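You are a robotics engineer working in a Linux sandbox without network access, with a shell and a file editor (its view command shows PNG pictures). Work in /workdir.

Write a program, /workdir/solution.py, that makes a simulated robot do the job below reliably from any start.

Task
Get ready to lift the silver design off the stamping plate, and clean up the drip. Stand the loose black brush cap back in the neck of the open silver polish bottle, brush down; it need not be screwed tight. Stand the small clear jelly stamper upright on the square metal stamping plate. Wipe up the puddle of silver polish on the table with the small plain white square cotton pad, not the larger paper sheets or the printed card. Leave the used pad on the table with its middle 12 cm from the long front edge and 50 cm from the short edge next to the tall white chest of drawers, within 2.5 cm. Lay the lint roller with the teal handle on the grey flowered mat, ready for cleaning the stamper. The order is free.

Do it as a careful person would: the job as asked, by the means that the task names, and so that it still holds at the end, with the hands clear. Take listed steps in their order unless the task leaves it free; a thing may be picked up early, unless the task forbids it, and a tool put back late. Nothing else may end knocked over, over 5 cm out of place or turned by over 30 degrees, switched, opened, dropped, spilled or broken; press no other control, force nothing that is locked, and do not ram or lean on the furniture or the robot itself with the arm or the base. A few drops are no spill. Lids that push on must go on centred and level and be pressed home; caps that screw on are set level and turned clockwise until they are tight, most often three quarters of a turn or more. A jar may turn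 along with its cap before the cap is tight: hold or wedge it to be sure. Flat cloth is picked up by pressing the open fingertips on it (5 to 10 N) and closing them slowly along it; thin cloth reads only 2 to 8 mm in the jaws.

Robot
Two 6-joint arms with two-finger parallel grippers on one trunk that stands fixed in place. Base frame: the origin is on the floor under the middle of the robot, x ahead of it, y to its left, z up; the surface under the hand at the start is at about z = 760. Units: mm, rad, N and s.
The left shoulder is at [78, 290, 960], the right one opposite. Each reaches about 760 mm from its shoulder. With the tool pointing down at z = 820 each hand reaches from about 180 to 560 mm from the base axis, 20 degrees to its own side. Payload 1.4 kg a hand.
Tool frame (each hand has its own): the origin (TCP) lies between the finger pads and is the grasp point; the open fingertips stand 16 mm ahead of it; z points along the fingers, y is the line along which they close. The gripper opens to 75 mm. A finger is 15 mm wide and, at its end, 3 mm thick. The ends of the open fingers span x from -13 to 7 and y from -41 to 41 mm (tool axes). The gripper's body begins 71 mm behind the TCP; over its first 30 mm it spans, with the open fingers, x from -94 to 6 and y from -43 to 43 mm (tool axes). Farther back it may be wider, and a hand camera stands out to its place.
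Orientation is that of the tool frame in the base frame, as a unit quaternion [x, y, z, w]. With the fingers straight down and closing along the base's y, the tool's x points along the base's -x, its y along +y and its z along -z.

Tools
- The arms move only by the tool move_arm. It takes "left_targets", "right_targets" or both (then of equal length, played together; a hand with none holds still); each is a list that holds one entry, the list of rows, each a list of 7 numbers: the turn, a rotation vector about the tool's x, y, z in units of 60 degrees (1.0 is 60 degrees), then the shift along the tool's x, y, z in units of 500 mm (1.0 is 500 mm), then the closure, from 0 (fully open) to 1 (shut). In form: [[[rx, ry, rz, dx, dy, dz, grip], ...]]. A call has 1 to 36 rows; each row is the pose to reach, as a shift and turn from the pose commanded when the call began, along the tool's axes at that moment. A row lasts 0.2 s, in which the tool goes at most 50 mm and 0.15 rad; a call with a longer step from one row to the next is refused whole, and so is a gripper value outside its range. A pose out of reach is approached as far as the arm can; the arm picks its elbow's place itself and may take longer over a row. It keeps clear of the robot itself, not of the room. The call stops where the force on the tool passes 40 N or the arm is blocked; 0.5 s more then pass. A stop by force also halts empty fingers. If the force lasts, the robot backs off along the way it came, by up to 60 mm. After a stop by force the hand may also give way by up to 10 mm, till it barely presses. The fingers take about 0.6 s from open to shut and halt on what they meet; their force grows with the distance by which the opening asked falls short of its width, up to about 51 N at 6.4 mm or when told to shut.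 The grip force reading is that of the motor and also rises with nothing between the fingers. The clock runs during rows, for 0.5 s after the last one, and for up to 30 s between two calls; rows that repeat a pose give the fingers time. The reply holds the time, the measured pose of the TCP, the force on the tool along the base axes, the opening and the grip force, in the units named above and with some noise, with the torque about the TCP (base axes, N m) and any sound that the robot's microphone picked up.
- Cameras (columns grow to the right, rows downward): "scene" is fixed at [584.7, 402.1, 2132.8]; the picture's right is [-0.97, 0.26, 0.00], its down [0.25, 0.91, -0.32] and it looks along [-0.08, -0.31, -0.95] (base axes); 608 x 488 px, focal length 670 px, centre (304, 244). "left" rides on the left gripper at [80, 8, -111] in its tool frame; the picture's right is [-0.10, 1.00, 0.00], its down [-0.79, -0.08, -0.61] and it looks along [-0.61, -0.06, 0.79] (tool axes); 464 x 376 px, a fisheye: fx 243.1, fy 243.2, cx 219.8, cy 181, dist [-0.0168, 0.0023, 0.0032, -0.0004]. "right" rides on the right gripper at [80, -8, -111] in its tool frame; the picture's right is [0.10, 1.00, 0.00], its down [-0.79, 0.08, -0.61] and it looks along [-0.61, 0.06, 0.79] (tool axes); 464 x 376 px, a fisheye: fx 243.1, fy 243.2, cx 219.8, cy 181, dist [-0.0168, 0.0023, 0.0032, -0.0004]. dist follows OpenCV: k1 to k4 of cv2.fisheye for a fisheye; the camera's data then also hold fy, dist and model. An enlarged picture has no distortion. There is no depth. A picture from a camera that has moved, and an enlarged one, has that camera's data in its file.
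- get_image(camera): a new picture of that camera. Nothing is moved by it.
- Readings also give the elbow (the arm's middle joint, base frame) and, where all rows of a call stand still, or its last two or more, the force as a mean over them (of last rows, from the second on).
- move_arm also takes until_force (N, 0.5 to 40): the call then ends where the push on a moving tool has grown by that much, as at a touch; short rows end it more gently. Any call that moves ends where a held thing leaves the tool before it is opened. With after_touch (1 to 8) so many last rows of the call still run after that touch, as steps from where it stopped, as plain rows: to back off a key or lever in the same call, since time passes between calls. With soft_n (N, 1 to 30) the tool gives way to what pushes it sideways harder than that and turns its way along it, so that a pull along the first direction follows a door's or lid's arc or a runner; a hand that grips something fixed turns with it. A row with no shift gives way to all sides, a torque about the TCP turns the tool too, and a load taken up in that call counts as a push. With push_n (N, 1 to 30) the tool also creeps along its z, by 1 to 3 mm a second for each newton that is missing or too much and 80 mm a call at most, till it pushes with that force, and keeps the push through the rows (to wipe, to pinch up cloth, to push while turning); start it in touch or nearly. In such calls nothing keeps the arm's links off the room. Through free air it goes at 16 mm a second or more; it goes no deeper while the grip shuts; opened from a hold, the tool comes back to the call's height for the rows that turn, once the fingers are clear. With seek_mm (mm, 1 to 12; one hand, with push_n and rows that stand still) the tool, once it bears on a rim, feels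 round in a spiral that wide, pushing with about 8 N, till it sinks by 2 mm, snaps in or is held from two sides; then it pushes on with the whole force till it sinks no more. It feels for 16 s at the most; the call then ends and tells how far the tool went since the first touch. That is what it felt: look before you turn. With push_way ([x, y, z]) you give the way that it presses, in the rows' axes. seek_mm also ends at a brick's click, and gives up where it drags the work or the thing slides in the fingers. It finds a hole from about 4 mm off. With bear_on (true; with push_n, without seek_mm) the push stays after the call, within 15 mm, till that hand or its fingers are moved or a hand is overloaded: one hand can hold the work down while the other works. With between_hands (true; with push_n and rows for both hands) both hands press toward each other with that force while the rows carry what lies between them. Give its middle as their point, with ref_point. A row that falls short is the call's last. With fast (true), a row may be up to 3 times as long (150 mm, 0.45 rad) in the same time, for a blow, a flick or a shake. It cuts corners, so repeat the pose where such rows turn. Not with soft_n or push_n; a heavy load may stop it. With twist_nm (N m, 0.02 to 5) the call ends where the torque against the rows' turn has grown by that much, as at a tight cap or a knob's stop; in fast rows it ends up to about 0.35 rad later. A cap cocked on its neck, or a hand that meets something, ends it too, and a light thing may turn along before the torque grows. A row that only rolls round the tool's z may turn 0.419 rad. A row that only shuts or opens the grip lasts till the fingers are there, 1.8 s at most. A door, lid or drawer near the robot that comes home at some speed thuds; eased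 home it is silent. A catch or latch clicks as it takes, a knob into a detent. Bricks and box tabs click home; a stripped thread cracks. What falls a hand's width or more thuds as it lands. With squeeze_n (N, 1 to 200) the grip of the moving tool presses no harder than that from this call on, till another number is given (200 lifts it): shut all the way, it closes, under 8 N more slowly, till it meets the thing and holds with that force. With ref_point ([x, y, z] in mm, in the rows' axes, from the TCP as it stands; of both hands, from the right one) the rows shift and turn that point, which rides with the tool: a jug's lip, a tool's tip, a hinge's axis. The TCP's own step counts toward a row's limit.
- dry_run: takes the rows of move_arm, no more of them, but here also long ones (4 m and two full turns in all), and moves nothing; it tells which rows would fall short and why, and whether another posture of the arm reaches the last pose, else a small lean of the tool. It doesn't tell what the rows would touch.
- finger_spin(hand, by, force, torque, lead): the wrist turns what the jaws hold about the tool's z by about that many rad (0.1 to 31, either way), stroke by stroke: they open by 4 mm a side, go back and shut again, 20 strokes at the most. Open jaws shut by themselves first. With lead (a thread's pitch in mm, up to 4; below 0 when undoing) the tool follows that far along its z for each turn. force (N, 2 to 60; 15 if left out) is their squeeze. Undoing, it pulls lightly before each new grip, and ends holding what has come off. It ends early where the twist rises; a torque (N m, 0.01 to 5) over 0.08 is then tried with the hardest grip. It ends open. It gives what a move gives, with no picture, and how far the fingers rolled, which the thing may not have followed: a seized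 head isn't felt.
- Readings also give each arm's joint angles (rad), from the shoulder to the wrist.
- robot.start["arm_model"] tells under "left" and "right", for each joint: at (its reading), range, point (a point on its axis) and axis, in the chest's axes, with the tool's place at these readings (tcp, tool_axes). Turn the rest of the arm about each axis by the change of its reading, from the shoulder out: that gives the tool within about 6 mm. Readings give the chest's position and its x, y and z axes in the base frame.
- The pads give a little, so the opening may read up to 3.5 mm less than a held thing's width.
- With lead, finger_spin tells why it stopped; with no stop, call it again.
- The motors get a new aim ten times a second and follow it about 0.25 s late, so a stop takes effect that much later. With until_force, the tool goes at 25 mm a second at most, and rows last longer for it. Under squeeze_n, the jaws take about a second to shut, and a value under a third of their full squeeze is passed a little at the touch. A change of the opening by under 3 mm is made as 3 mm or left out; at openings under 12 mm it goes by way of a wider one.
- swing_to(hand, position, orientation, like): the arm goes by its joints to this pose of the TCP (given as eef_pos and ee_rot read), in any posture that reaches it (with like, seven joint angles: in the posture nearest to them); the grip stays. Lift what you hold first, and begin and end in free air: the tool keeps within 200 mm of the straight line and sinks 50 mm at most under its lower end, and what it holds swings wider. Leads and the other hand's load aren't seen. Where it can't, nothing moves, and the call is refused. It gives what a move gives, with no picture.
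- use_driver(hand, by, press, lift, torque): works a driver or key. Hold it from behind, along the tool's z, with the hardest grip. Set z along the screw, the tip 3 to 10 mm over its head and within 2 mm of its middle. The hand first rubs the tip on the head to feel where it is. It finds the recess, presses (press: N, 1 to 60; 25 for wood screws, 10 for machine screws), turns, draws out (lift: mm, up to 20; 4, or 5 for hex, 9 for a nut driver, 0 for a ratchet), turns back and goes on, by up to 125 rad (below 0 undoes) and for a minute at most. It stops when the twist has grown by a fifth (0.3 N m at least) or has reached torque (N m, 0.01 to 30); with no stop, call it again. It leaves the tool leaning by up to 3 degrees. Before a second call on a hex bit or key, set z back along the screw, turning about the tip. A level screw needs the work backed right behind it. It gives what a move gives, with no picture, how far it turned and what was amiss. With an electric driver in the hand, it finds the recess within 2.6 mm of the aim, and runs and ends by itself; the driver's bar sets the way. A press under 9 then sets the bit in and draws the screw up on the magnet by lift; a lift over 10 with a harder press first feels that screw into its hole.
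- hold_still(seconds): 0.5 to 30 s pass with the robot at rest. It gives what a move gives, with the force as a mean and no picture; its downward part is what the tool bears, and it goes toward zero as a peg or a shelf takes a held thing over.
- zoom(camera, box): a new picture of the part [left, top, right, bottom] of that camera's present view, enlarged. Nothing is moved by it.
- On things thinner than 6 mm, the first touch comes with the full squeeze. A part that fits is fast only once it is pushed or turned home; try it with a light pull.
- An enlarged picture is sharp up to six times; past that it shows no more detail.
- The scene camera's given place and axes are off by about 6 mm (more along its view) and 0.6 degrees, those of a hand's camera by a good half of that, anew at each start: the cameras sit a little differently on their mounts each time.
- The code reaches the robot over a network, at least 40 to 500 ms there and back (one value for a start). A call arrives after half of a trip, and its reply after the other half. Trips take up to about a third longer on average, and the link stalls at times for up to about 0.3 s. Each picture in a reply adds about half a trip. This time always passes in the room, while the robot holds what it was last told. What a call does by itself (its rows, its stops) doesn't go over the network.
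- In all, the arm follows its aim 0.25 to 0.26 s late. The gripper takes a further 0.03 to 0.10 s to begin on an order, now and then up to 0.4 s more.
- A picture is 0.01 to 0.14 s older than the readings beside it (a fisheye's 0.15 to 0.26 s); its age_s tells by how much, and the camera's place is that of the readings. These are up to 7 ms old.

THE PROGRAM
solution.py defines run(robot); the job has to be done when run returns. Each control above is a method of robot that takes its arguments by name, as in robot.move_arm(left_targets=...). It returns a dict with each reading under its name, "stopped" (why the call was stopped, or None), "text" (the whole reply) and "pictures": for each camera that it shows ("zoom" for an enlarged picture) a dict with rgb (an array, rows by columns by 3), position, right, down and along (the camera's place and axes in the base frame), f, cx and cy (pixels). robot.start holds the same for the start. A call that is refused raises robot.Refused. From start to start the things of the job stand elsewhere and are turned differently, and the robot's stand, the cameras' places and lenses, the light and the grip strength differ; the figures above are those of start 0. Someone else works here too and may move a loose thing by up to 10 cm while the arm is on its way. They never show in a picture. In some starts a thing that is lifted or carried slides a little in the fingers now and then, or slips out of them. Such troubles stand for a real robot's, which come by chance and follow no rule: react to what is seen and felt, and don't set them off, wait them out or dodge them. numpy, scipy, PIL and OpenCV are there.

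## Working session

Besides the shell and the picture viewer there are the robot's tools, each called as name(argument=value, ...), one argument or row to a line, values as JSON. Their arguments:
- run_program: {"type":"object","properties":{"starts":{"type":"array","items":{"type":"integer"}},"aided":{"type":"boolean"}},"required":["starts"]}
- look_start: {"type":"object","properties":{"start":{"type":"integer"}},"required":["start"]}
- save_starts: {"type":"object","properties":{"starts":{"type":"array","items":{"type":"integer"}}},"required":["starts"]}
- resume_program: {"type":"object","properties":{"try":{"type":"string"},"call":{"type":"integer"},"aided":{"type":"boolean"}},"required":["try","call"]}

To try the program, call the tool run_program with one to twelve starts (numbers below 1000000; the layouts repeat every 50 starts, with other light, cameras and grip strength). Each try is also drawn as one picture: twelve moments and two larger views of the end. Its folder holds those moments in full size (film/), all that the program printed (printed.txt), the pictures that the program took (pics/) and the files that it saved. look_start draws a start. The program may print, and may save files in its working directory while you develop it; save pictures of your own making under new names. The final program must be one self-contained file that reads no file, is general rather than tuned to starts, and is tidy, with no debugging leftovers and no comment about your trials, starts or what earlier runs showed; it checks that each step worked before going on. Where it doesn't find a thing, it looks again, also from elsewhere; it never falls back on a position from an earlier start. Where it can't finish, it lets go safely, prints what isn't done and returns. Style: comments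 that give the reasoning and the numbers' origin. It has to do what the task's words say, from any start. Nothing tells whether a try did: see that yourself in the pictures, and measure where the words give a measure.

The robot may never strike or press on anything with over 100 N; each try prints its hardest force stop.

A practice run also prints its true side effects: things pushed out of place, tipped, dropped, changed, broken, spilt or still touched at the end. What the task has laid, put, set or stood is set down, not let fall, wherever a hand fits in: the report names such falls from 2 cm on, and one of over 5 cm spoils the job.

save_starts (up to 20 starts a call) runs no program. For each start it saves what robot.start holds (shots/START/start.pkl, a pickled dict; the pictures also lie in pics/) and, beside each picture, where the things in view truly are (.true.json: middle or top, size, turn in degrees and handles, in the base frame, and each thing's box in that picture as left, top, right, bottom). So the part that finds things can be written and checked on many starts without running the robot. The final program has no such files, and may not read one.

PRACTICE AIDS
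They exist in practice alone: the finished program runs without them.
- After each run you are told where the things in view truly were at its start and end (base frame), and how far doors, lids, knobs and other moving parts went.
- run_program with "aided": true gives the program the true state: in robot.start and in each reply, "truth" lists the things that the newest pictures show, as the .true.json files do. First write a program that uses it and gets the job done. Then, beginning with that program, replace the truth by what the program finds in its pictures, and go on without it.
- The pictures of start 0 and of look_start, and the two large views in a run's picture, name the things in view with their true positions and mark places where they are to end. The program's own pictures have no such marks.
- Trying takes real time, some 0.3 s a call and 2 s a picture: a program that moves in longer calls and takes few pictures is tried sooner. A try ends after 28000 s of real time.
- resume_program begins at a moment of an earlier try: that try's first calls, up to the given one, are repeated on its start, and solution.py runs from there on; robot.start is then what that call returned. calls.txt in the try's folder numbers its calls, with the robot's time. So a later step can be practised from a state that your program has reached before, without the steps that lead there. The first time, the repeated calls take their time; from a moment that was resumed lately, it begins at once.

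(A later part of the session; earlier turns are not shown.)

```bash
cd /workdir && cat > e3.py <<'E'
from ed import *
cut('h_job.py','    def plan_cap(self):','    def put_cap_in(self):','''    def fetch_bottle(self, arm):
        """Brings it well within an arm's reach, and clear of the 190 mm that a hand needs behind the stamper."""
        others = [x[:2] for x in (self.survey[STAMPER], self.survey[PLATE]) if x is not None]

        def wish(x):
            near = sum(np.maximum(190 - np.linalg.norm(x - other, axis=-1), 0) ** 2 for other in others)
            return np.maximum(arm.range(x) - 540, 0) ** 2 / 100 + near / 400

        fetch = BottleErrand(self.arms, self.survey, BOTTLE, wish)
        if self.bottle_home is None:
            self.bottle_home = fetch.x
        self.perform(fetch)
        self.look()

    def plan_cap(self):
        """An arm holds the cap upright up to 626 mm from its shoulder, and needs some of that to correct."""
        self.need(CAP, BOTTLE)
        with contextlib.suppress(Trouble):
            action = CapErrand(self.arms, self.survey)
            if action.arm.range(self.survey[BOTTLE]) < 595:
                return action
        arm = min(self.arms, key=lambda arm: arm.range(self.survey[CAP]))
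        if arm.range(self.survey[BOTTLE]) > 560:
            self.fetch_bottle(arm)
            self.need(CAP, BOTTLE)
        return CapErrand(self.arms, self.survey)

''')
sub('h_job.py','''                 "put the bottle back where it stood": (self.bottle_is_back, self.put_bottle_back),
                 "stand the stamper on the plate": (self.stamper_stands, self.stand_stamper),
''','''                 "stand the stamper on the plate": (self.stamper_stands, self.stand_stamper),
                 "put the bottle back where it stood": (self.bottle_is_back, self.put_bottle_back),
''')
sub('devrun.py','def errand_after(r,e,arms,survey):','def errand_after(r,e,arms,survey,*a):')
E
python e3.py && python - <<'E'
s=open('/workdir/t105.py').read()
s=s[:s.index('for run in')]+'''
for run in sys.argv[1:]:
    j=M.Job(dev.Replay(run)); S=j.survey=M.Survey(j.mat,j.robot_stand,{},[])
    print(run);home=S[M.BOTTLE].copy()
    def perform(e): print('   fetch',e.arm.side,'cost %.1f'%e.cost,e.grip[0],e.goal[0]);S.places[M.BOTTLE]=e.goal[0][:2]
    j.perform=perform;j.look=lambda:None
    e=j.plan_cap();print('   cap',e.arm.side,'%.1f'%e.cost)
    S.places[M.CAPPED]=S.places.pop(M.BOTTLE);S.places.pop(M.CAP)
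    tell(M.StamperErrand,j.arms,S)
    S.places[M.STAMPER]=S[M.PLATE][:2]
    e=tell(M.BottleErrand,j.arms,S,M.CAPPED,lambda p:(np.linalg.norm(p-home,axis=1)/5)**2)
    S.places[M.CAPPED]=e.goal[0][:2]
    tell(M.RollerErrand,j.arms,S)
'''
open('/workdir/t105.py','w').write(s)
E
for r in 38 39 88 89 138 139; do python t105.py 058_start$r > /tmp/o$r.txt 2>&1 & done; wait; cat /tmp/o{38,39,88,89,138,139}.txt | cut -c1-190
```

```text
058_start38
   StamperErrand right cost 4.2 grip [ -2.37  -5.71 805.69] lean 62 spare 9 62 q [0.44 1.39 0.63 0.07 1.55 0.  ] goal [530.54 413.54   1.  ] 2s
   RollerErrand left cost 6.0 grip [-42.     4.75 791.22] lean 44 spare 13 19 q [-0.01  1.29  0.71  0.34  1.59 -0.7 ] goal [467.2  304.89   1.  ] 4s
   BottleErrand left cost 3.6 grip [  0.   0. 782.] lean 45 spare 22 36 q [0.48 1.23 0.85 0.27 1.56 0.06] goal [451.62 333.13   0.  ] 6s
   CapErrand right cost 0.5 grip [-12.42  -1.58 782.01] lean 38 spare 31 51 q [0.36 1.15 0.94 0.48 1.85 0.64] goal [-120.61  848.36  818.2 ] 1s
   StamperErrand left cost 4.2 grip [ -5.71  -2.37 805.69] lean 62 spare 24 6 q [ 0.43  1.27  0.87 -0.09  1.62  0.11] goal [530.54 413.54   1.  ] 1s
   BottleErrand left cost 2.9 grip [  0.   0. 782.] lean 45 spare 36 24 q [0.69 1.15 1.01 0.2  1.71 0.21] goal [441.34 449.29   0.  ] 13s
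   StamperErrand left cost 5.7 grip [ -9.89   0.   808.02] lean 64 spare 21 12 q [ 0.34  1.29  0.83 -0.06  1.19 -0.12] goal [530.54 413.54   1.  ] 1s
   RollerErrand left cost 6.0 grip [-42.     4.75 791.22] lean 44 spare 13 19 q [-0.01  1.29  0.71  0.34  1.59 -0.7 ] goal [467.2  304.89   1.  ] 3s
058_start39
   StamperErrand right cost 7.7 grip [ -4.82 -11.63 809.94] lean 64 spare 9 67 q [0.39 1.41 0.62 0.05 1.55 0.02] goal [542.86 405.64   1.  ] 0s
   RollerErrand left cost 4.8 grip [-42.    -1.7  787.67] lean 48 spare 119 8 q [-0.22  0.81  1.64  0.3   0.8  -1.46] goal [481.08 303.94   1.  ] 11s
   BottleErrand right cost 4.0 grip [  0.   0. 782.] lean 50 spare 28 135 q [0.46 1.23 0.91 0.18 1.6  0.07] goal [469.07 327.94   0.  ] 5s
   CapErrand right cost 0.6 grip [-12.42  -1.58 782.01] lean 38 spare 27 44 q [0.37 1.18 0.9  0.52 1.88 0.68] goal [-103.15  843.17  818.2 ] 1s
   neither arm can take the stamper to its place
   BottleErrand right cost 3.2 grip [  0.   0. 782.] lean 50 spare 135 28 q [ 0.37  0.83  1.72 -0.23  1.53  0.01] goal [465.07 443.94   0.  ] 11s
   neither arm can take the stamper to its place
   RollerErrand left cost 5.2 grip [-42.    -2.3  789.31] lean 27 spare 114 10 q [-0.25  0.83  1.61  0.37  1.22  1.63] goal [473.08 295.94   1.  ] 6s
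058_start88
   StamperErrand right cost 4.8 grip [ -3.65  -8.8  808.7 ] lean 59 spare 8 58 q [0.44 1.39 0.59 0.14 1.57 0.02] goal [533.32 412.54   1.  ] 1s
   RollerErrand left cost 5.6 grip [-42.     4.75 791.22] lean 44 spare 17 18 q [-0.02  1.27  0.77  0.32  1.59 -0.7 ] goal [471.6 310.3   1. ] 4s
   BottleErrand left cost 3.6 grip [  0.   0. 782.] lean 45 spare 23 32 q [0.48 1.23 0.84 0.28 1.54 0.05] goal [459.55 330.27   0.  ] 7s
   CapErrand right cost 0.5 grip [-12.42  -1.58 782.01] lean 38 spare 32 52 q [0.36 1.15 0.95 0.48 1.85 0.65] goal [-112.67  845.5   818.2 ] 1s
   StamperErrand right cost 4.9 grip [ -3.65  -8.8  808.7 ] lean 59 spare 8 58 q [0.44 1.39 0.59 0.14 1.57 0.02] goal [533.32 412.54   1.  ] 1s
   BottleErrand left cost 3.0 grip [  0.   0. 782.] lean 45 spare 32 25 q [0.69 1.17 0.95 0.23 1.69 0.2 ] goal [443.29 446.23   0.  ] 13s
   StamperErrand left cost 6.2 grip [ -9.71   0.   808.36] lean 62 spare 17 7 q [ 0.34  1.31  0.76  0.03  1.18 -0.15] goal [533.32 412.54   1.  ] 1s
   RollerErrand left cost 5.7 grip [-42.     4.75 791.22] lean 44 spare 17 19 q [-0.02  1.27  0.77  0.32  1.59 -0.7 ] goal [471.62 302.3    1.  ] 4s
058_start89
   StamperErrand right cost 7.7 grip [ -4.82 -11.63 809.94] lean 64 spare 9 66 q [0.39 1.41 0.62 0.05 1.56 0.03] goal [530.   413.04   1.  ] 0s
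   RollerErrand left cost 4.9 grip [-42.    -1.7  787.67] lean 48 spare 121 8 q [-0.22  0.8   1.65  0.29  0.79 -1.47] goal [469.03 311.02   1.  ] 12s
   BottleErrand right cost 4.0 grip [  0.   0. 782.] lean 50 spare 28 140 q [0.46 1.23 0.91 0.18 1.61 0.08] goal [456.87 330.92   0.  ] 5s
   CapErrand right cost 0.6 grip [-12.42  -1.58 782.01] lean 38 spare 27 37 q [0.37 1.18 0.89 0.52 1.88 0.69] goal [-141.53  815.5   818.2 ] 1s
   StamperErrand right cost 8.5 grip [ -6.29 -10.9  809.94] lean 64 spare 7 52 q [0.42 1.43 0.57 0.08 1.7  0.1 ] goal [530.   413.04   1.  ] 0s
   BottleErrand right cost 3.2 grip [  0.   0. 782.] lean 50 spare 140 28 q [ 0.37  0.83  1.74 -0.25  1.54  0.02] goal [451.9  450.89   0.  ] 12s
   neither arm can take the stamper to its place
   RollerErrand left cost 5.2 grip [-42.    -2.3  789.31] lean 27 spare 116 10 q [-0.25  0.83  1.62  0.36  1.21  1.62] goal [461.1  302.96   1.  ] 9s
058_start138
   StamperErrand left cost 4.5 grip [ -5.71  -2.37 805.69] lean 62 spare 26 6 q [ 0.43  1.26  0.89 -0.09  1.61  0.09] goal [537.3  410.32   1.  ] 1s
   RollerErrand left cost 5.7 grip [-42.     4.75 791.22] lean 44 spare 16 17 q [-0.02  1.27  0.76  0.33  1.59 -0.71] goal [475.72 308.52   1.  ] 5s
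   BottleErrand left cost 3.7 grip [  0.   0. 782.] lean 45 spare 22 35 q [0.48 1.23 0.83 0.29 1.55 0.04] goal [459.69 332.5    0.  ] 5s
   CapErrand right cost 0.5 grip [-12.42  -1.58 782.01] lean 38 spare 32 51 q [0.36 1.15 0.95 0.47 1.85 0.67] goal [-112.54  847.73  818.2 ] 1s
   StamperErrand left cost 4.5 grip [ -5.71  -2.37 805.69] lean 62 spare 26 6 q [ 0.43  1.26  0.89 -0.09  1.61  0.09] goal [537.3  410.32   1.  ] 2s
   BottleErrand left cost 2.9 grip [  0.   0. 782.] lean 45 spare 35 24 q [0.68 1.16 0.99 0.22 1.69 0.19] goal [447.53 444.48   0.  ] 10s
   StamperErrand left cost 6.1 grip [ -9.71   0.   808.36] lean 62 spare 17 6 q [ 0.34  1.31  0.77  0.03  1.18 -0.15] goal [537.3  410.32   1.  ] 1s
   RollerErrand left cost 5.8 grip [-42.     4.75 791.22] lean 44 spare 16 18 q [-0.02  1.27  0.76  0.33  1.59 -0.71] goal [475.73 300.52   1.  ] 4s
058_start139
   StamperErrand right cost 7.8 grip [ -4.82 -11.63 809.94] lean 64 spare 9 77 q [0.39 1.4  0.63 0.04 1.55 0.03] goal [541.82 405.36   1.  ] 0s
   RollerErrand left cost 5.1 grip [-42.    -1.7  787.67] lean 48 spare 121 7 q [-0.22  0.8   1.66  0.29  0.79 -1.46] goal [480.67 303.48   1.  ] 13s
   BottleErrand left cost 4.1 grip [  0.   0. 782.] lean 50 spare 21 40 q [ 0.46  1.26  0.83  0.21  1.49 -0.05] goal [468.53 327.41   0.  ] 6s
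   CapErrand right cost 0.6 grip [-12.42  -1.58 782.01] lean 38 spare 27 45 q [0.37 1.18 0.9  0.52 1.88 0.68] goal [-103.69  842.64  818.2 ] 1s
   neither arm can take the stamper to its place
   BottleErrand left cost 3.3 grip [  0.   0. 782.] lean 50 spare 40 23 q [0.66 1.16 1.05 0.11 1.65 0.08] goal [459.85 443.36   0.  ] 11s
   neither arm can take the stamper to its place
   RollerErrand left cost 5.4 grip [-42.    -2.3  789.31] lean 27 spare 117 9 q [-0.25  0.82  1.63  0.36  1.21  1.62] goal [472.72 295.43   1.  ] 9sTraceback (most recent call last):
  File "/workdir/e3.py", line 35, in <module>
    sub('devrun.py','def errand_after(r,e,arms,survey):','def errand_after(r,e,arms,survey,*a):')
    ~~~^^^^^^^^^^^^^^^^^^^^^^^^^^^^^^^^^^^^^^^^^^^^^^^^^^^^^^^^^^^^^^^^^^^^^^^^^^^^^^^^^^^^^^^^^^
  File "/workdir/ed.py", line 2, in sub
    s=open('/workdir/src/'+f).read();assert s.count(a)>=1,(f,a);assert n==0 or s.count(a)==n,(f,a,s.count(a));open('/workdir/src/'+f,'w').write(s.replace(a,b))
      ~~~~^^^^^^^^^^^^^^^^^^^
FileNotFoundError: [Errno 2] No such file or directory: '/workdir/src/devrun.py'
```

```bash
cd /workdir && sed -i 's/def errand_after(r,e,arms,survey):/def errand_after(r,e,arms,survey,*a):/' devrun.py && python - <<'E'
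s=open('/workdir/t105.py').read()
s=s[:s.index('for run in')]+'''
for run in sys.argv[1:]:
    j=M.Job(dev.Replay(run)); S=j.survey=M.Survey(j.mat,j.robot_stand,{},[])
    print(run);home=S[M.BOTTLE].copy()
    def perform(e): print('   fetch',e.arm.side,'cost %.1f'%e.cost,e.grip[0],e.goal[0]);S.places[M.BOTTLE]=e.goal[0][:2]
    j.perform=perform;j.look=lambda:None
    e=j.plan_cap();print('   cap',e.arm.side,'%.1f'%e.cost)
    S.places[M.CAPPED]=S.places.pop(M.BOTTLE);S.places.pop(M.CAP)
    tell(M.StamperErrand,j.arms,S)
    S.places[M.STAMPER]=S[M.PLATE][:2]
    e=tell(M.BottleErrand,j.arms,S,M.CAPPED,lambda p:(np.linalg.norm(p-home,axis=1)/5)**2)
    S.places[M.CAPPED]=e.goal[0][:2]
'''
s=s.replace("'q',q,","")
open('/workdir/t105.py','w').write(s)
E
for r in 38 39 89 138; do python t105.py 058_start$r > /tmp/o$r.txt 2>&1 & done; wait; cat /tmp/o{38,39,89,138}.txt | cut -c1-190
```

```text
058_start38
   fetch left cost 3.5 [  0.   0. 782.] [450.31 245.13   0.  ]
   cap right 0.6
   StamperErrand right cost 4.2 grip [ -2.37  -5.71 805.69] lean 62 spare 9 62 goal [530.54 413.54   1.  ] 1s
   BottleErrand left cost 3.8 grip [  0.   0. 782.] lean 45 spare 37 24 goal [441.34 449.29   0.  ] 9s
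058_start39
   fetch left cost 4.2 [  0.   0. 782.] [465.08 235.94   0.  ]
   cap right 0.6
   StamperErrand right cost 7.7 grip [ -4.82 -11.63 809.94] lean 64 spare 9 67 goal [542.86 405.64   1.  ] 0s
   BottleErrand left cost 4.4 grip [  0.   0. 782.] lean 50 spare 46 23 goal [461.07 443.94   0.  ] 12s
058_start89
   fetch right cost 4.2 [  0.   0. 782.] [445.49 254.83   0.  ]
   cap right 0.6
   StamperErrand right cost 7.7 grip [ -4.82 -11.63 809.94] lean 64 spare 9 66 goal [530.   413.04   1.  ] 0s
   BottleErrand right cost 4.0 grip [  0.   0. 782.] lean 50 spare 214 28 goal [451.9  450.89   0.  ] 11s
058_start138
   fetch left cost 3.5 [  0.   0. 782.] [459.81 240.5    0.  ]
   cap right 0.6
   StamperErrand left cost 4.5 grip [ -5.71  -2.37 805.69] lean 62 spare 26 6 goal [537.3  410.32   1.  ] 0s
   BottleErrand left cost 3.9 grip [  0.   0. 782.] lean 45 spare 36 24 goal [447.53 444.48   0.  ] 10s
```

```bash
cd /workdir && echo '{"tries":4}' > opts.json && cp stub.py solution.py
```

```text
(no output)
```

run_program(
  starts=[38,39,88,89,138,139],
)

```text
start 38: the program ran to its end; ended at 930 s after 573 calls; force stops 0; side effects: lint roller was let fall 4 cm into its place; picture: runs/061_start38/film.png
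truly, at the start (base frame, mm): polish brush cap middle [655.0, -110.0, 770.0], turned -13.0 degrees; silver stamping polish middle [636.0, -2.0, 785.0], turned 70.0 degrees; jelly stamper middle [706.0, 13.0, 784.0], turned -173.0 degrees; penguin stamping plate middle [672.0, -90.0, 762.0], turned 82.0 degrees; cotton pad middle [389.0, -35.0, 761.0], its own corners [[383.0, 3.0, 761.0], [350.0, -41.0, 761.0], [394.0, -74.0, 761.0], [427.0, -30.0, 761.0]], 100% lying open; table front strip top [463.0, 103.0, 760.0], turned -135.0 degrees; lint roller middle [691.0, 372.0, 783.0], turned 146.0 degrees; flowered work mat middle [670.0, -105.0, 761.0], turned -135.0 degrees; polish brush cap middle [424.0, -219.0, 798.0], turned -160.0 degrees; polish brush cap middle [389.0, -269.0, 798.0], turned -146.0 degrees; blue stamping polish middle [424.0, -219.0, 783.0], turned -160.0 degrees; polish brush cap middle [346.0, -318.0, 798.0], turned -104.0 degrees; white stamping polish middle [389.0, -269.0, 783.0], turned -146.0 degrees; polish brush cap middle [470.0, -272.0, 798.0], turned -132.0 degrees; polish brush cap middle [435.0, -322.0, 798.0], turned -118.0 degrees; gel polish bottle middle [346.0, -318.0, 783.0], turned -104.0 degrees
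truly, at the end (base frame, mm): polish brush cap middle [638.0, -5.0, 804.0], turned -60.0 degrees; silver stamping polish middle [638.0, -5.0, 785.0], turned 61.0 degrees; jelly stamper middle [674.0, -90.0, 785.0], turned 179.0 degrees; penguin stamping plate middle [674.0, -90.0, 762.0], turned 82.0 degrees; cotton pad middle [273.0, -86.0, 761.0], its own corners [[248.0, -57.0, 761.0], [245.0, -112.0, 761.0], [299.0, -115.0, 761.0], [302.0, -61.0, 761.0]], 100% lying open; table front strip top [463.0, 103.0, 760.0], turned -135.0 degrees; lint roller middle [708.0, 385.0, 783.0], turned 157.0 degrees; flowered work mat middle [670.0, -105.0, 761.0], turned -135.0 degrees; remover bottle cap middle [311.0, -679.0, 888.0], turned -147.0 degrees; mixer power key middle [344.0, -520.0, 782.0], slid to -0.0 (shut 0.0, open 2.0); mixer cup middle [375.0, -559.0, 818.0], slid to -0.0 (shut 0.0, open 3.0); remover bottle middle [311.0, -679.0, 826.0], turned -147.0 degrees; vortex mixer middle [370.0, -554.0, 785.0], turned -135.0 degrees; polish brush cap middle [346.0, -318.0, 798.0], turned -104.0 degrees; gel polish bottle middle [346.0, -318.0, 783.0], turned -104.0 degrees; polish brush cap middle [389.0, -269.0, 798.0], turned -146.0 degrees
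truly, parts that move: mixer cup slides from 0 (shut) to 3 (open) mm: -0 at the start, -0 to -0 on the way, -0 at the end; mixer power key slides from 0 (shut) to 2 (open) mm: -0 at the start, -0 to -0 on the way, -0 at the end; jelly stamper head slides from 0 (shut) to 4 (open) mm: -0 at the start, -0 to -0 on the way, -0 at the end; dispenser lid turns from 0 (shut) to 125 (open) degrees: 0 at the start, 0 to 0 on the way, 0 at the end; sticky roll turns from 0 (shut) to 360 (open) degrees: -0 at the start, -47.5 to 141.1 on the way, 141.1 at the end
Could not lay the lint roller on the mat this time: the left arm was stopped: stopped in row 16 (left hand): the held thing left the tool; the commanded pose is now the measured one
Could not lay the lint roller on the mat this time: the lint roller is not in the fingers as it should be
Could not lay the lint roller on the mat this time: neither arm can take the lint roller to its place
Could not lay the lint roller on the mat this time: neither arm can take the lint roller to its place
Not done: lay the lint roller on the mat
calls 573 time None real 1577s goal err [  1.3 -11. ]

start 39: the program ran to its end; ended at 1170 s after 595 calls; force stops 0; side effects: none; picture: runs/061_start39/film.png
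truly, at the start (base frame, mm): polish brush cap middle [655.0, -110.0, 770.0], turned -13.0 degrees; silver stamping polish middle [643.0, -7.0, 785.0], turned 62.0 degrees; jelly stamper middle [728.0, -13.0, 784.0], turned -117.0 degrees; penguin stamping plate middle [672.0, -90.0, 762.0], turned 82.0 degrees; cotton pad middle [389.0, -35.0, 761.0], its own corners [[383.0, 3.0, 761.0], [350.0, -41.0, 761.0], [394.0, -74.0, 761.0], [427.0, -30.0, 761.0]], 100% lying open; table front strip top [463.0, 103.0, 760.0], turned -135.0 degrees; lint roller middle [573.0, 288.0, 783.0], turned -72.0 degrees; flowered work mat middle [670.0, -105.0, 761.0], turned -135.0 degrees; polish brush cap middle [424.0, -219.0, 798.0], turned -160.0 degrees; polish brush cap middle [389.0, -269.0, 798.0], turned -146.0 degrees; polish brush cap middle [347.0, -318.0, 798.0], turned -104.0 degrees; blue stamping polish middle [424.0, -219.0, 783.0], turned -160.0 degrees; white stamping polish middle [389.0, -269.0, 783.0], turned -146.0 degrees; gel polish bottle middle [347.0, -318.0, 783.0], turned -104.0 degrees; polish brush cap middle [470.0, -272.0, 798.0], turned -132.0 degrees; polish brush cap middle [435.0, -322.0, 798.0], turned -118.0 degrees
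truly, at the end (base frame, mm): polish brush cap middle [641.0, -5.0, 804.0], turned -60.0 degrees; silver stamping polish middle [641.0, -5.0, 785.0], turned 61.0 degrees; jelly stamper middle [728.0, -13.0, 784.0], turned -117.0 degrees; penguin stamping plate middle [672.0, -90.0, 762.0], turned 81.0 degrees; cotton pad middle [271.0, -80.0, 761.0], its own corners [[270.0, -42.0, 761.0], [232.0, -81.0, 761.0], [272.0, -118.0, 761.0], [309.0, -79.0, 761.0]], 100% lying open; table front strip top [463.0, 103.0, 760.0], turned -135.0 degrees; lint roller middle [547.0, -122.0, 784.0], turned -105.0 degrees; flowered work mat middle [670.0, -105.0, 761.0], turned -135.0 degrees; remover bottle cap middle [311.0, -679.0, 888.0], turned -147.0 degrees; mixer cup middle [375.0, -559.0, 818.0], slid to -0.0 (shut 0.0, open 3.0); remover bottle middle [311.0, -679.0, 826.0], turned -147.0 degrees; vortex mixer middle [370.0, -554.0, 785.0], turned -135.0 degrees; polish brush cap middle [347.0, -318.0, 798.0], turned -104.0 degrees; gel polish bottle middle [347.0, -318.0, 783.0], turned -104.0 degrees; polish brush cap middle [389.0, -269.0, 798.0], turned -146.0 degrees; polish brush cap middle [435.0, -322.0, 798.0], turned -118.0 degrees
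truly, parts that move: mixer cup slides from 0 (shut) to 3 (open) mm: -0 at the start, -0 to -0 on the way, -0 at the end; mixer power key slides from 0 (shut) to 2 (open) mm: -0 at the start, -0 to -0 on the way, -0 at the end; jelly stamper head slides from 0 (shut) to 4 (open) mm: -0 at the start, -0 to -0 on the way, -0 at the end; sticky roll turns from 0 (shut) to 360 (open) degrees: -0 at the start, -0 to 35.8 on the way, 35.8 at the end; dispenser lid turns from 0 (shut) to 125 (open) degrees: 0 at the start, 0 to 0 on the way, 0 at the end
Could not stand the stamper on the plate this time: neither arm can take the stamper to its place
Could not stand the stamper on the plate this time: neither arm can take the stamper to its place
Could not stand the stamper on the plate this time: neither arm can take the stamper to its place
Could not stand the stamper on the plate this time: neither arm can take the stamper to its place
Not done: stand the stamper on the plate
calls 595 time None real 1737s goal err [ -0.7 -13.8]

start 88: the program ran to its end; ended at 916 s after 681 calls; force stops 0; side effects: none; picture: runs/061_start88/film.png
truly, at the start (base frame, mm): polish brush cap middle [655.0, -110.0, 770.0], turned -13.0 degrees; silver stamping polish middle [636.0, -2.0, 785.0], turned 70.0 degrees; jelly stamper middle [706.0, 13.0, 784.0], turned -173.0 degrees; penguin stamping plate middle [672.0, -90.0, 762.0], turned 82.0 degrees; cotton pad middle [389.0, -35.0, 761.0], its own corners [[383.0, 3.0, 761.0], [350.0, -41.0, 761.0], [394.0, -74.0, 761.0], [427.0, -30.0, 761.0]], 100% lying open; table front strip top [463.0, 103.0, 760.0], turned -135.0 degrees; lint roller middle [691.0, 373.0, 783.0], turned 146.0 degrees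; flowered work mat middle [670.0, -105.0, 761.0], turned -135.0 degrees; polish brush cap middle [424.0, -219.0, 798.0], turned -160.0 degrees; polish brush cap middle [389.0, -269.0, 798.0], turned -146.0 degrees; polish brush cap middle [347.0, -318.0, 798.0], turned -104.0 degrees; blue stamping polish middle [424.0, -219.0, 783.0], turned -160.0 degrees; white stamping polish middle [389.0, -269.0, 783.0], turned -146.0 degrees; polish brush cap middle [470.0, -272.0, 798.0], turned -132.0 degrees; gel polish bottle middle [347.0, -318.0, 783.0], turned -104.0 degrees; polish brush cap middle [435.0, -322.0, 798.0], turned -118.0 degrees
truly, at the end (base frame, mm): polish brush cap middle [635.0, -2.0, 804.0], turned -94.0 degrees; jelly stamper middle [679.0, -94.0, 785.0], turned 179.0 degrees; penguin stamping plate middle [673.0, -90.0, 762.0], turned 82.0 degrees; cotton pad middle [274.0, -84.0, 761.0], its own corners [[266.0, -46.0, 761.0], [236.0, -92.0, 761.0], [282.0, -122.0, 761.0], [312.0, -76.0, 761.0]], 100% lying open; table front strip top [463.0, 103.0, 760.0], turned -135.0 degrees; lint roller middle [560.0, -123.0, 784.0], turned 66.0 degrees; flowered work mat middle [671.0, -104.0, 761.0], turned -135.0 degrees; remover bottle cap middle [311.0, -679.0, 888.0], turned -147.0 degrees; mixer cup middle [375.0, -559.0, 818.0], slid to -0.0 (shut 0.0, open 3.0); remover bottle middle [311.0, -679.0, 826.0], turned -147.0 degrees; vortex mixer middle [370.0, -554.0, 785.0], turned -135.0 degrees; polish brush cap middle [347.0, -318.0, 798.0], turned -104.0 degrees; gel polish bottle middle [347.0, -318.0, 783.0], turned -104.0 degrees; polish brush cap middle [389.0, -269.0, 798.0], turned -146.0 degrees; polish brush cap middle [435.0, -322.0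, 798.0], turned -118.0 degrees; white stamping polish middle [389.0, -269.0, 783.0], turned -146.0 degrees
truly, parts that move: mixer cup slides from 0 (shut) to 3 (open) mm: -0 at the start, -0 to -0 on the way, -0 at the end; mixer power key slides from 0 (shut) to 2 (open) mm: -0 at the start, -0 to -0 on the way, -0 at the end; dispenser lid turns from 0 (shut) to 125 (open) degrees: 0 at the start, 0 to 0 on the way, 0 at the end; jelly stamper head slides from 0 (shut) to 4 (open) mm: -0 at the start, -0 to -0 on the way, -0 at the end; sticky roll turns from 0 (shut) to 360 (open) degrees: -0 at the start, -14.1 to -0 on the way, -4.7 at the end
All steps are done.
calls 681 time None real 1570s goal err [ -1.1 -11.8]

start 89: the program ran to its end; ended at 785 s after 491 calls; force stops 0; side effects: none; picture: runs/061_start89/film.png
truly, at the start (base frame, mm): polish brush cap middle [655.0, -110.0, 770.0], turned -13.0 degrees; silver stamping polish middle [643.0, -7.0, 785.0], turned 62.0 degrees; jelly stamper middle [728.0, -13.0, 784.0], turned -117.0 degrees; penguin stamping plate middle [672.0, -90.0, 762.0], turned 82.0 degrees; cotton pad middle [389.0, -35.0, 761.0], its own corners [[383.0, 3.0, 761.0], [350.0, -41.0, 761.0], [394.0, -74.0, 761.0], [427.0, -30.0, 761.0]], 100% lying open; table front strip top [463.0, 103.0, 760.0], turned -135.0 degrees; lint roller middle [573.0, 288.0, 783.0], turned -72.0 degrees; flowered work mat middle [670.0, -105.0, 761.0], turned -135.0 degrees; polish brush cap middle [424.0, -219.0, 798.0], turned -160.0 degrees; polish brush cap middle [389.0, -269.0, 798.0], turned -146.0 degrees; blue stamping polish middle [424.0, -219.0, 783.0], turned -160.0 degrees; polish brush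 cap middle [347.0, -318.0, 798.0], turned -104.0 degrees; white stamping polish middle [389.0, -269.0, 783.0], turned -146.0 degrees; polish brush cap middle [470.0, -272.0, 798.0], turned -132.0 degrees; gel polish bottle middle [347.0, -318.0, 783.0], turned -104.0 degrees; polish brush cap middle [435.0, -322.0, 798.0], turned -118.0 degrees
truly, at the end (base frame, mm): polish brush cap middle [649.0, -9.0, 804.0], turned -57.0 degrees; silver stamping polish middle [649.0, -9.0, 785.0], turned 61.0 degrees; jelly stamper middle [672.0, -95.0, 785.0], turned -147.0 degrees; penguin stamping plate middle [670.0, -94.0, 762.0], turned 81.0 degrees; cotton pad middle [276.0, -77.0, 761.0], its own corners [[257.0, -44.0, 761.0], [243.0, -97.0, 761.0], [295.0, -111.0, 761.0], [310.0, -58.0, 761.0]], 100% lying open; table front strip top [463.0, 103.0, 760.0], turned -135.0 degrees; lint roller middle [552.0, -132.0, 784.0], turned -102.0 degrees; flowered work mat middle [671.0, -105.0, 761.0], turned -135.0 degrees; remover bottle cap middle [311.0, -679.0, 888.0], turned -147.0 degrees; mixer cup middle [375.0, -559.0, 818.0], slid to -0.0 (shut 0.0, open 3.0); remover bottle middle [311.0, -679.0, 826.0], turned -147.0 degrees; vortex mixer middle [370.0, -554.0, 785.0], turned -135.0 degrees; polish brush cap middle [347.0, -318.0, 798.0], turned -104.0 degrees; gel polish bottle middle [347.0, -318.0, 783.0], turned -104.0 degrees; polish brush cap middle [389.0, -269.0, 798.0], turned -146.0 degrees; polish brush cap middle [435.0, -322.0, 798.0], turned -118.0 degrees
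truly, parts that move: mixer cup slides from 0 (shut) to 3 (open) mm: -0 at the start, -0 to -0 on the way, -0 at the end; mixer power key slides from 0 (shut) to 2 (open) mm: -0 at the start, -0 to -0 on the way, -0 at the end; jelly stamper head slides from 0 (shut) to 4 (open) mm: -0 at the start, -0 to -0 on the way, -0 at the end; sticky roll turns from 0 (shut) to 360 (open) degrees: -0 at the start, -0 to 27.5 on the way, 23.9 at the end
All steps are done.
calls 491 time None real 1399s goal err [ -0.8 -12.5]

start 138: the program ran to its end; ended at 1082 s after 658 calls; force stops 0; side effects: silver polish tipped; silver polish was pushed out of place; something was spilt; picture: runs/061_start138/film.png
truly, at the start (base frame, mm): polish brush cap middle [655.0, -110.0, 770.0], turned -13.0 degrees; silver stamping polish middle [636.0, -2.0, 785.0], turned 70.0 degrees; jelly stamper middle [706.0, 13.0, 784.0], turned -173.0 degrees; penguin stamping plate middle [672.0, -90.0, 762.0], turned 82.0 degrees; cotton pad middle [389.0, -35.0, 761.0], its own corners [[383.0, 3.0, 761.0], [350.0, -41.0, 761.0], [394.0, -74.0, 761.0], [427.0, -30.0, 761.0]], 100% lying open; table front strip top [463.0, 103.0, 760.0], turned -135.0 degrees; lint roller middle [691.0, 373.0, 783.0], turned 146.0 degrees; flowered work mat middle [670.0, -105.0, 761.0], turned -135.0 degrees; polish brush cap middle [424.0, -219.0, 798.0], turned -160.0 degrees; polish brush cap middle [389.0, -269.0, 798.0], turned -146.0 degrees; polish brush cap middle [347.0, -318.0, 798.0], turned -104.0 degrees; blue stamping polish middle [424.0, -219.0, 783.0], turned -160.0 degrees; white stamping polish middle [389.0, -269.0, 783.0], turned -146.0 degrees; polish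 brush cap middle [470.0, -272.0, 798.0], turned -132.0 degrees; gel polish bottle middle [347.0, -318.0, 783.0], turned -104.0 degrees; polish brush cap middle [435.0, -322.0, 798.0], turned -118.0 degrees
truly, at the end (base frame, mm): polish brush cap middle [642.0, -105.0, 770.0], turned -16.0 degrees; silver stamping polish middle [496.0, -146.0, 774.0], turned 62.0 degrees; jelly stamper middle [664.0, -86.0, 785.0], turned 177.0 degrees; penguin stamping plate middle [660.0, -86.0, 762.0], turned 79.0 degrees; cotton pad middle [276.0, -76.0, 761.0], its own corners [[278.0, -37.0, 761.0], [238.0, -75.0, 761.0], [275.0, -114.0, 761.0], [314.0, -77.0, 761.0]], 100% lying open; table front strip top [463.0, 103.0, 760.0], turned -135.0 degrees; lint roller middle [533.0, -90.0, 791.0], turned 49.0 degrees; flowered work mat middle [657.0, -101.0, 761.0], turned -138.0 degrees; remover bottle cap middle [311.0, -679.0, 888.0], turned -147.0 degrees; mixer power key middle [344.0, -520.0, 782.0], slid to -0.0 (shut 0.0, open 2.0); mixer cup middle [375.0, -559.0, 818.0], slid to -0.0 (shut 0.0, open 3.0); remover bottle middle [311.0, -679.0, 826.0], turned -147.0 degrees; vortex mixer middle [370.0, -554.0, 785.0], turned -135.0 degrees; polish brush cap middle [347.0, -318.0, 798.0], turned -104.0 degrees; gel polish bottle middle [347.0, -318.0, 783.0], turned -104.0 degrees; polish brush cap middle [389.0, -269.0, 798.0], turned -146.0 degrees
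truly, parts that move: mixer cup slides from 0 (shut) to 3 (open) mm: -0 at the start, -0 to -0 on the way, -0 at the end; mixer power key slides from 0 (shut) to 2 (open) mm: -0 at the start, -0 to -0 on the way, -0 at the end; jelly stamper head slides from 0 (shut) to 4 (open) mm: -0 at the start, -0 to -0 on the way, -0 at the end; sticky roll turns from 0 (shut) to 360 (open) degrees: -0 at the start, -25.7 to 5.3 on the way, -24.8 at the end
Could not stand the brush cap in the bottle this time: the open bottle is nowhere to be seen
Could not stand the brush cap in the bottle this time: the open bottle is nowhere to be seen
Could not stand the brush cap in the bottle this time: the open bottle is nowhere to be seen
Could not stand the brush cap in the bottle this time: the open bottle is nowhere to be seen
Not done: stand the brush cap in the bottle
calls 658 time None real 1664s goal err [ 25.6 -16.1]

start 139: the program ran to its end; ended at 1549 s after 793 calls; force stops 0; side effects: none; picture: runs/061_start139/film.png
truly, at the start (base frame, mm): polish brush cap middle [655.0, -110.0, 770.0], turned -13.0 degrees; silver stamping polish middle [643.0, -7.0, 785.0], turned 62.0 degrees; jelly stamper middle [728.0, -13.0, 784.0], turned -117.0 degrees; penguin stamping plate middle [672.0, -90.0, 762.0], turned 82.0 degrees; cotton pad middle [389.0, -35.0, 761.0], its own corners [[383.0, 3.0, 761.0], [350.0, -41.0, 761.0], [394.0, -74.0, 761.0], [427.0, -30.0, 761.0]], 100% lying open; table front strip top [463.0, 103.0, 760.0], turned -135.0 degrees; lint roller middle [573.0, 288.0, 783.0], turned -72.0 degrees; flowered work mat middle [670.0, -105.0, 761.0], turned -135.0 degrees; polish brush cap middle [424.0, -219.0, 798.0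], turned -160.0 degrees; polish brush cap middle [389.0, -269.0, 798.0], turned -146.0 degrees; blue stamping polish middle [424.0, -219.0, 783.0], turned -160.0 degrees; polish brush cap middle [346.0, -318.0, 798.0], turned -104.0 degrees; white stamping polish middle [389.0, -269.0, 783.0], turned -146.0 degrees; polish brush cap middle [470.0, -272.0, 798.0], turned -132.0 degrees; gel polish bottle middle [346.0, -318.0, 783.0], turned -104.0 degrees; polish brush cap middle [435.0, -322.0, 798.0], turned -118.0 degrees
truly, at the end (base frame, mm): polish brush cap middle [642.0, -6.0, 804.0], turned -63.0 degrees; silver stamping polish middle [642.0, -6.0, 785.0], turned 61.0 degrees; jelly stamper middle [675.0, -91.0, 785.0], turned -147.0 degrees; penguin stamping plate middle [672.0, -90.0, 762.0], turned 81.0 degrees; cotton pad middle [273.0, -84.0, 761.0], its own corners [[284.0, -49.0, 761.0], [236.0, -73.0, 761.0], [262.0, -120.0, 761.0], [309.0, -97.0, 761.0]], 100% lying open; table front strip top [463.0, 103.0, 760.0], turned -135.0 degrees; lint roller middle [547.0, -124.0, 784.0], turned -108.0 degrees; flowered work mat middle [670.0, -105.0, 761.0], turned -135.0 degrees; remover bottle cap middle [311.0, -679.0, 888.0], turned -147.0 degrees; mixer cup middle [375.0, -559.0, 818.0], slid to -0.0 (shut 0.0, open 3.0); remover bottle middle [311.0, -679.0, 826.0], turned -147.0 degrees; vortex mixer middle [370.0, -554.0, 785.0], turned -135.0 degrees; polish brush cap middle [346.0, -318.0, 798.0], turned -104.0 degrees; gel polish bottle middle [346.0, -318.0, 783.0], turned -104.0 degrees; polish brush cap middle [389.0, -269.0, 798.0], turned -146.0 degrees; polish brush cap middle [435.0, -322.0, 798.0], turned -118.0 degrees
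truly, parts that move: mixer cup slides from 0 (shut) to 3 (open) mm: -0 at the start, -0 to -0 on the way, -0 at the end; mixer power key slides from 0 (shut) to 2 (open) mm: -0 at the start, -0 to -0 on the way, -0 at the end; jelly stamper head slides from 0 (shut) to 4 (open) mm: -0 at the start, -0 to -0 on the way, -0 at the end; sticky roll turns from 0 (shut) to 360 (open) degrees: -0 at the start, -0 to 22 on the way, 17.3 at the end; dispenser lid turns from 0 (shut) to 125 (open) degrees: 0 at the start, 0 to 0 on the way, 0 at the end
Could not wipe up the puddle this time: the cotton pad is not where it was
All steps are done.
calls 793 time None real 2095s goal err [  2.2 -15.5]
```

```bash
cd /workdir && sed -n 1,32p runs/061_start138/log.txt | cut -c1-170; echo; grep -n "ERRAND the open" -A22 runs/061_start38/log.txt | cut -c1-140 | head -30; cat t75.py | head -20
```

```text
[53] SURVEY open bottle [-97.1  48. ] | plate [-8.8 11.7 36.8] | brush cap [-20.4 -20.4  25.1] | stamper [-59.2 108.1] | lint roller [-322.3  351.9 -168.8] | cotton pad [
[53] ERRAND the open bottle left cost 3.5 lean at place 45 grip [  0.   0. 782.] goal [ -86.3 -158.1 -761. ] 0
[57]    fit the open bottle moved [-0.5 -0.2] [] score 0.52 reach 3 camz 874
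[57]    fit the open bottle moved [-0.6 -0.2] [] score 0.52 reach 12 camz 874
[60]   approach z 817 [0.1 0.3 5.6] 0.3deg
[61]    fit the open bottle moved [0. 0.] [] score 0.40 reach 3 camz 844
[64]    no locate at [446.8 446.1 798.7]
[64]   approach z 798 [-0.3  0.1  0.7] 0.2deg
[70]   settle x2 z 789 [-0.3  0.1 -2.2]
[79]   settle x3 z 782 [2.6 0.9 1.4]
[80]   jaws 0 26.7
[86]   travelled, height 13 w 26.4
[87]    grip slip [ 3.6 -0.2 26.1] -4.9 q 0.33 w 26.4
[90]   approach z 811 [ 0.2  2.2 -3. ] 0.4deg
[91]    grip slip [ 0.3  0.4 -0.1] -0.3 q 0.44 w 26.4
[94]   settle x1 z 805 [-0.2  1.7  3.1]
[101]   jaws 50.0 50.2
[117] SURVEY plate [-8.8 11.7 36.8] | brush cap [-20.4 -20.4  25.1] | stamper [-59.2 108.1] | lint roller [-322.3  351.9 -168.8] | cotton pad [-248.  -150.5    7.7] stand
[132]    no locate at [108.2 595.6 956.7]
[156] Could not stand the brush cap in the bottle this time: the open bottle is nowhere to be seen
[169] SURVEY plate [-8.8 11.7 36.8] | brush cap [-20.4 -20.4  25.1] | stamper [-59.2 108. ] | lint roller [-322.3  351.9 -168.8] | cotton pad [-248.  -150.5    7.7] stand
[184]    no locate at [104.9 592.  956.7]
[198]    no locate at [257.   19.3 960.4]
[209] Could not stand the brush cap in the bottle this time: the open bottle is nowhere to be seen
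[222] SURVEY plate [-8.8 11.7 36.8] | brush cap [-20.4 -20.4  25.1] | stamper [-59.2 108.1] | lint roller [-322.3  351.9 -168.8] | cotton pad [-248.  -150.5    7.7] stand
[222] ERRAND the stamper left cost 4.5 lean at place 62 grip [ -5.7  -2.4 805.7] goal [  -8.8   11.7 -760. ] -8
[226]    fit the stamper moved [ 0.5 -0.2] [] score 0.36 reach 3 camz 860
[226]    fit the stamper moved [ 0.4 -0.2] [] score 0.36 reach 12 camz 860
[229]   approach z 841 [ 0.7 -3.5  3.8] 0.3deg
[230]    fit the stamper moved [0.3 0.1] [] score 0.34 reach 3 camz 827
[233]   approach z 822 [-0.2 -1.5 -1.2] 0.2deg
[239]   settle x2 z 813 [0.5 0.5 0.1]

2:[59] ERRAND the open bottle left cost 3.5 lean at place 45 grip [  0.   0. 782.] goal [ -88.8 -156.7 -761. ] 0
3-[63]    fit the open bottle moved [-0.2  0. ] [] score 0.61 reach 3 camz 880
4-[63]    fit the open bottle moved [-0.2  0. ] [] score 0.61 reach 12 camz 880
5-[66]   approach z 817 [-1.3 -4.3  0. ] 0.2deg
6-[67]    fit the open bottle moved [ 0.1 -0.1] [] score 0.46 reach 3 camz 839
7-[70]   approach z 798 [ 0.9 -0.6  0.7] 0.3deg
8-[73]   settle x1 z 789 [-0.5  0.3  1. ]
9-[82]   settle x3 z 782 [-1.7  0.4 -3.4]
10-[83]   jaws 0 27.0
11-[89]   travelled, height 12 w 25.8
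12-[90]    grip slip [10.  -0.  16.8] -4.9 q 0.33 w 25.8
13-[93]   approach z 810 [-2.6  3.2 -7.6] 0.6deg
14-[94]    grip slip [-0.9 -0.  -0.6] 0.3 q 0.55 w 25.8
15-[97]   settle x1 z 803 [-0.6  0.4  2. ]
16-[103]    no locate at [444.2 241.8 793.6]
17-[104]   jaws 50.0 49.9
18-[123] SURVEY open bottle [ -93.5 -158.6] | plate [-8.6 11.7 35.6] | brush cap [-20.8 -20.2  24.4] | stamper [-56.4 109.3] | lint roller [
19-[123] ERRAND the brush cap right cost 0.6 lean at place 50 grip [-13.   -1.  781.4] goal [ 659.7 -318.7   57.2] 168
20-[127]    fit the brush cap moved [ 0.1 -0.2] [0.] score 0.57 reach 3 camz 887
21-[127]    fit the brush cap moved [ 0.2 -0.2] [0.] score 0.56 reach 12 camz 887
22-[130]   approach z 816 [-1.3 -3.   0.1] 0.4deg
23-[131]    fit the brush cap moved [ 0.  -0.2] [0.] score 0.62 reach 3 camz 849
24-[134]   approach z 797 [-0.6 -0.7  0.3] 0.4deg
import dev,sys,numpy as np,cv2
from PIL import Image
ims=[]
for a in sys.argv[1:]:
    run,ns=a.split(':');C=dev.calls(run)
    for n in map(int,ns.split(',')):
        while not C[n][2]['pictures']: n-=1
        im=dev.rgb(run,n,C);im=cv2.resize(im,(400,324),interpolation=cv2.INTER_AREA)
        cv2.putText(im,f'{run[9:]}:{n}',(2,12),0,.45,(255,0,0));ims.append(im)
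while len(ims)%3: ims.append(0*ims[0])
Image.fromarray(np.vstack([np.hstack(ims[i:i+3]) for i in range(0,len(ims),3)])).save('v/b.png')
```

```bash
cd /workdir && for s in 38 39 88 89 138 139; do echo $s $(grep -A18 "ERRAND the \(open\|capped\)" runs/061_start$s/log.txt | grep "grip slip" | sed 's/ *grip slip//; s/ w .*//' | tr '\n' ';'); done; python t75.py 061_start138:57,61,87,91 061_start38:90 061_start39:$(grep -A18 "ERRAND the capped" runs/061_start39/log.txt | grep "grip slip" | head -1 | sed 's/\[\([0-9]*\)\].*/\1/')
```

```text
38 [90] [10. -0. 16.8] -4.9 q 0.33;[94] [-0.9 -0. -0.6] 0.3 q 0.55;[312] [0. 0. 0.] 0.0 q 0.24;[316] [0.3 0. 1.5] 9.6 q 0.25;
39 [81] [ 1. -0.6 -0.5] -1.1 q 0.34;[85] [-0.1 -0.2 -0.4] 0.3 q 0.34;[315] [-0. -0.1 0.9] -0.9 q 0.25;[319] [-0.3 -0.1 0.4] -0.1 q 0.25;
88 [99] [-1.7 0. 1.2] 2.0 q 0.38;[475] [ 1.5 -0.1 1.5] 0.3 q 0.27;[479] [0. 0. 0.] 0.0 q 0.20;
89 [84] [ 0.4 -0.2 -1. ] 8.2 q 0.33;[89] [-0.1 -0.2 -0.1] -0.1 q 0.54;[93] [-0.3 -0. 0.4] 0.1 q 0.54;[315] [0. 0. 0.] 0.0 q 0.22;[319] [-0.1 -1.1 -2.9] 20.2 q 0.27;
138 [87] [ 3.6 -0.2 26.1] -4.9 q 0.33;[91] [ 0.3 0.4 -0.1] -0.3 q 0.44;
139 [76] [ 0.6 -0. -1.4] 0.4 q 0.35;[80] [ 0.7 0.3 -0.7] -1.3 q 0.37;[312] [0. 0. 0.] 0.0 q 0.18;[316] [0. 0. 0.] 0.0 q 0.15;
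```

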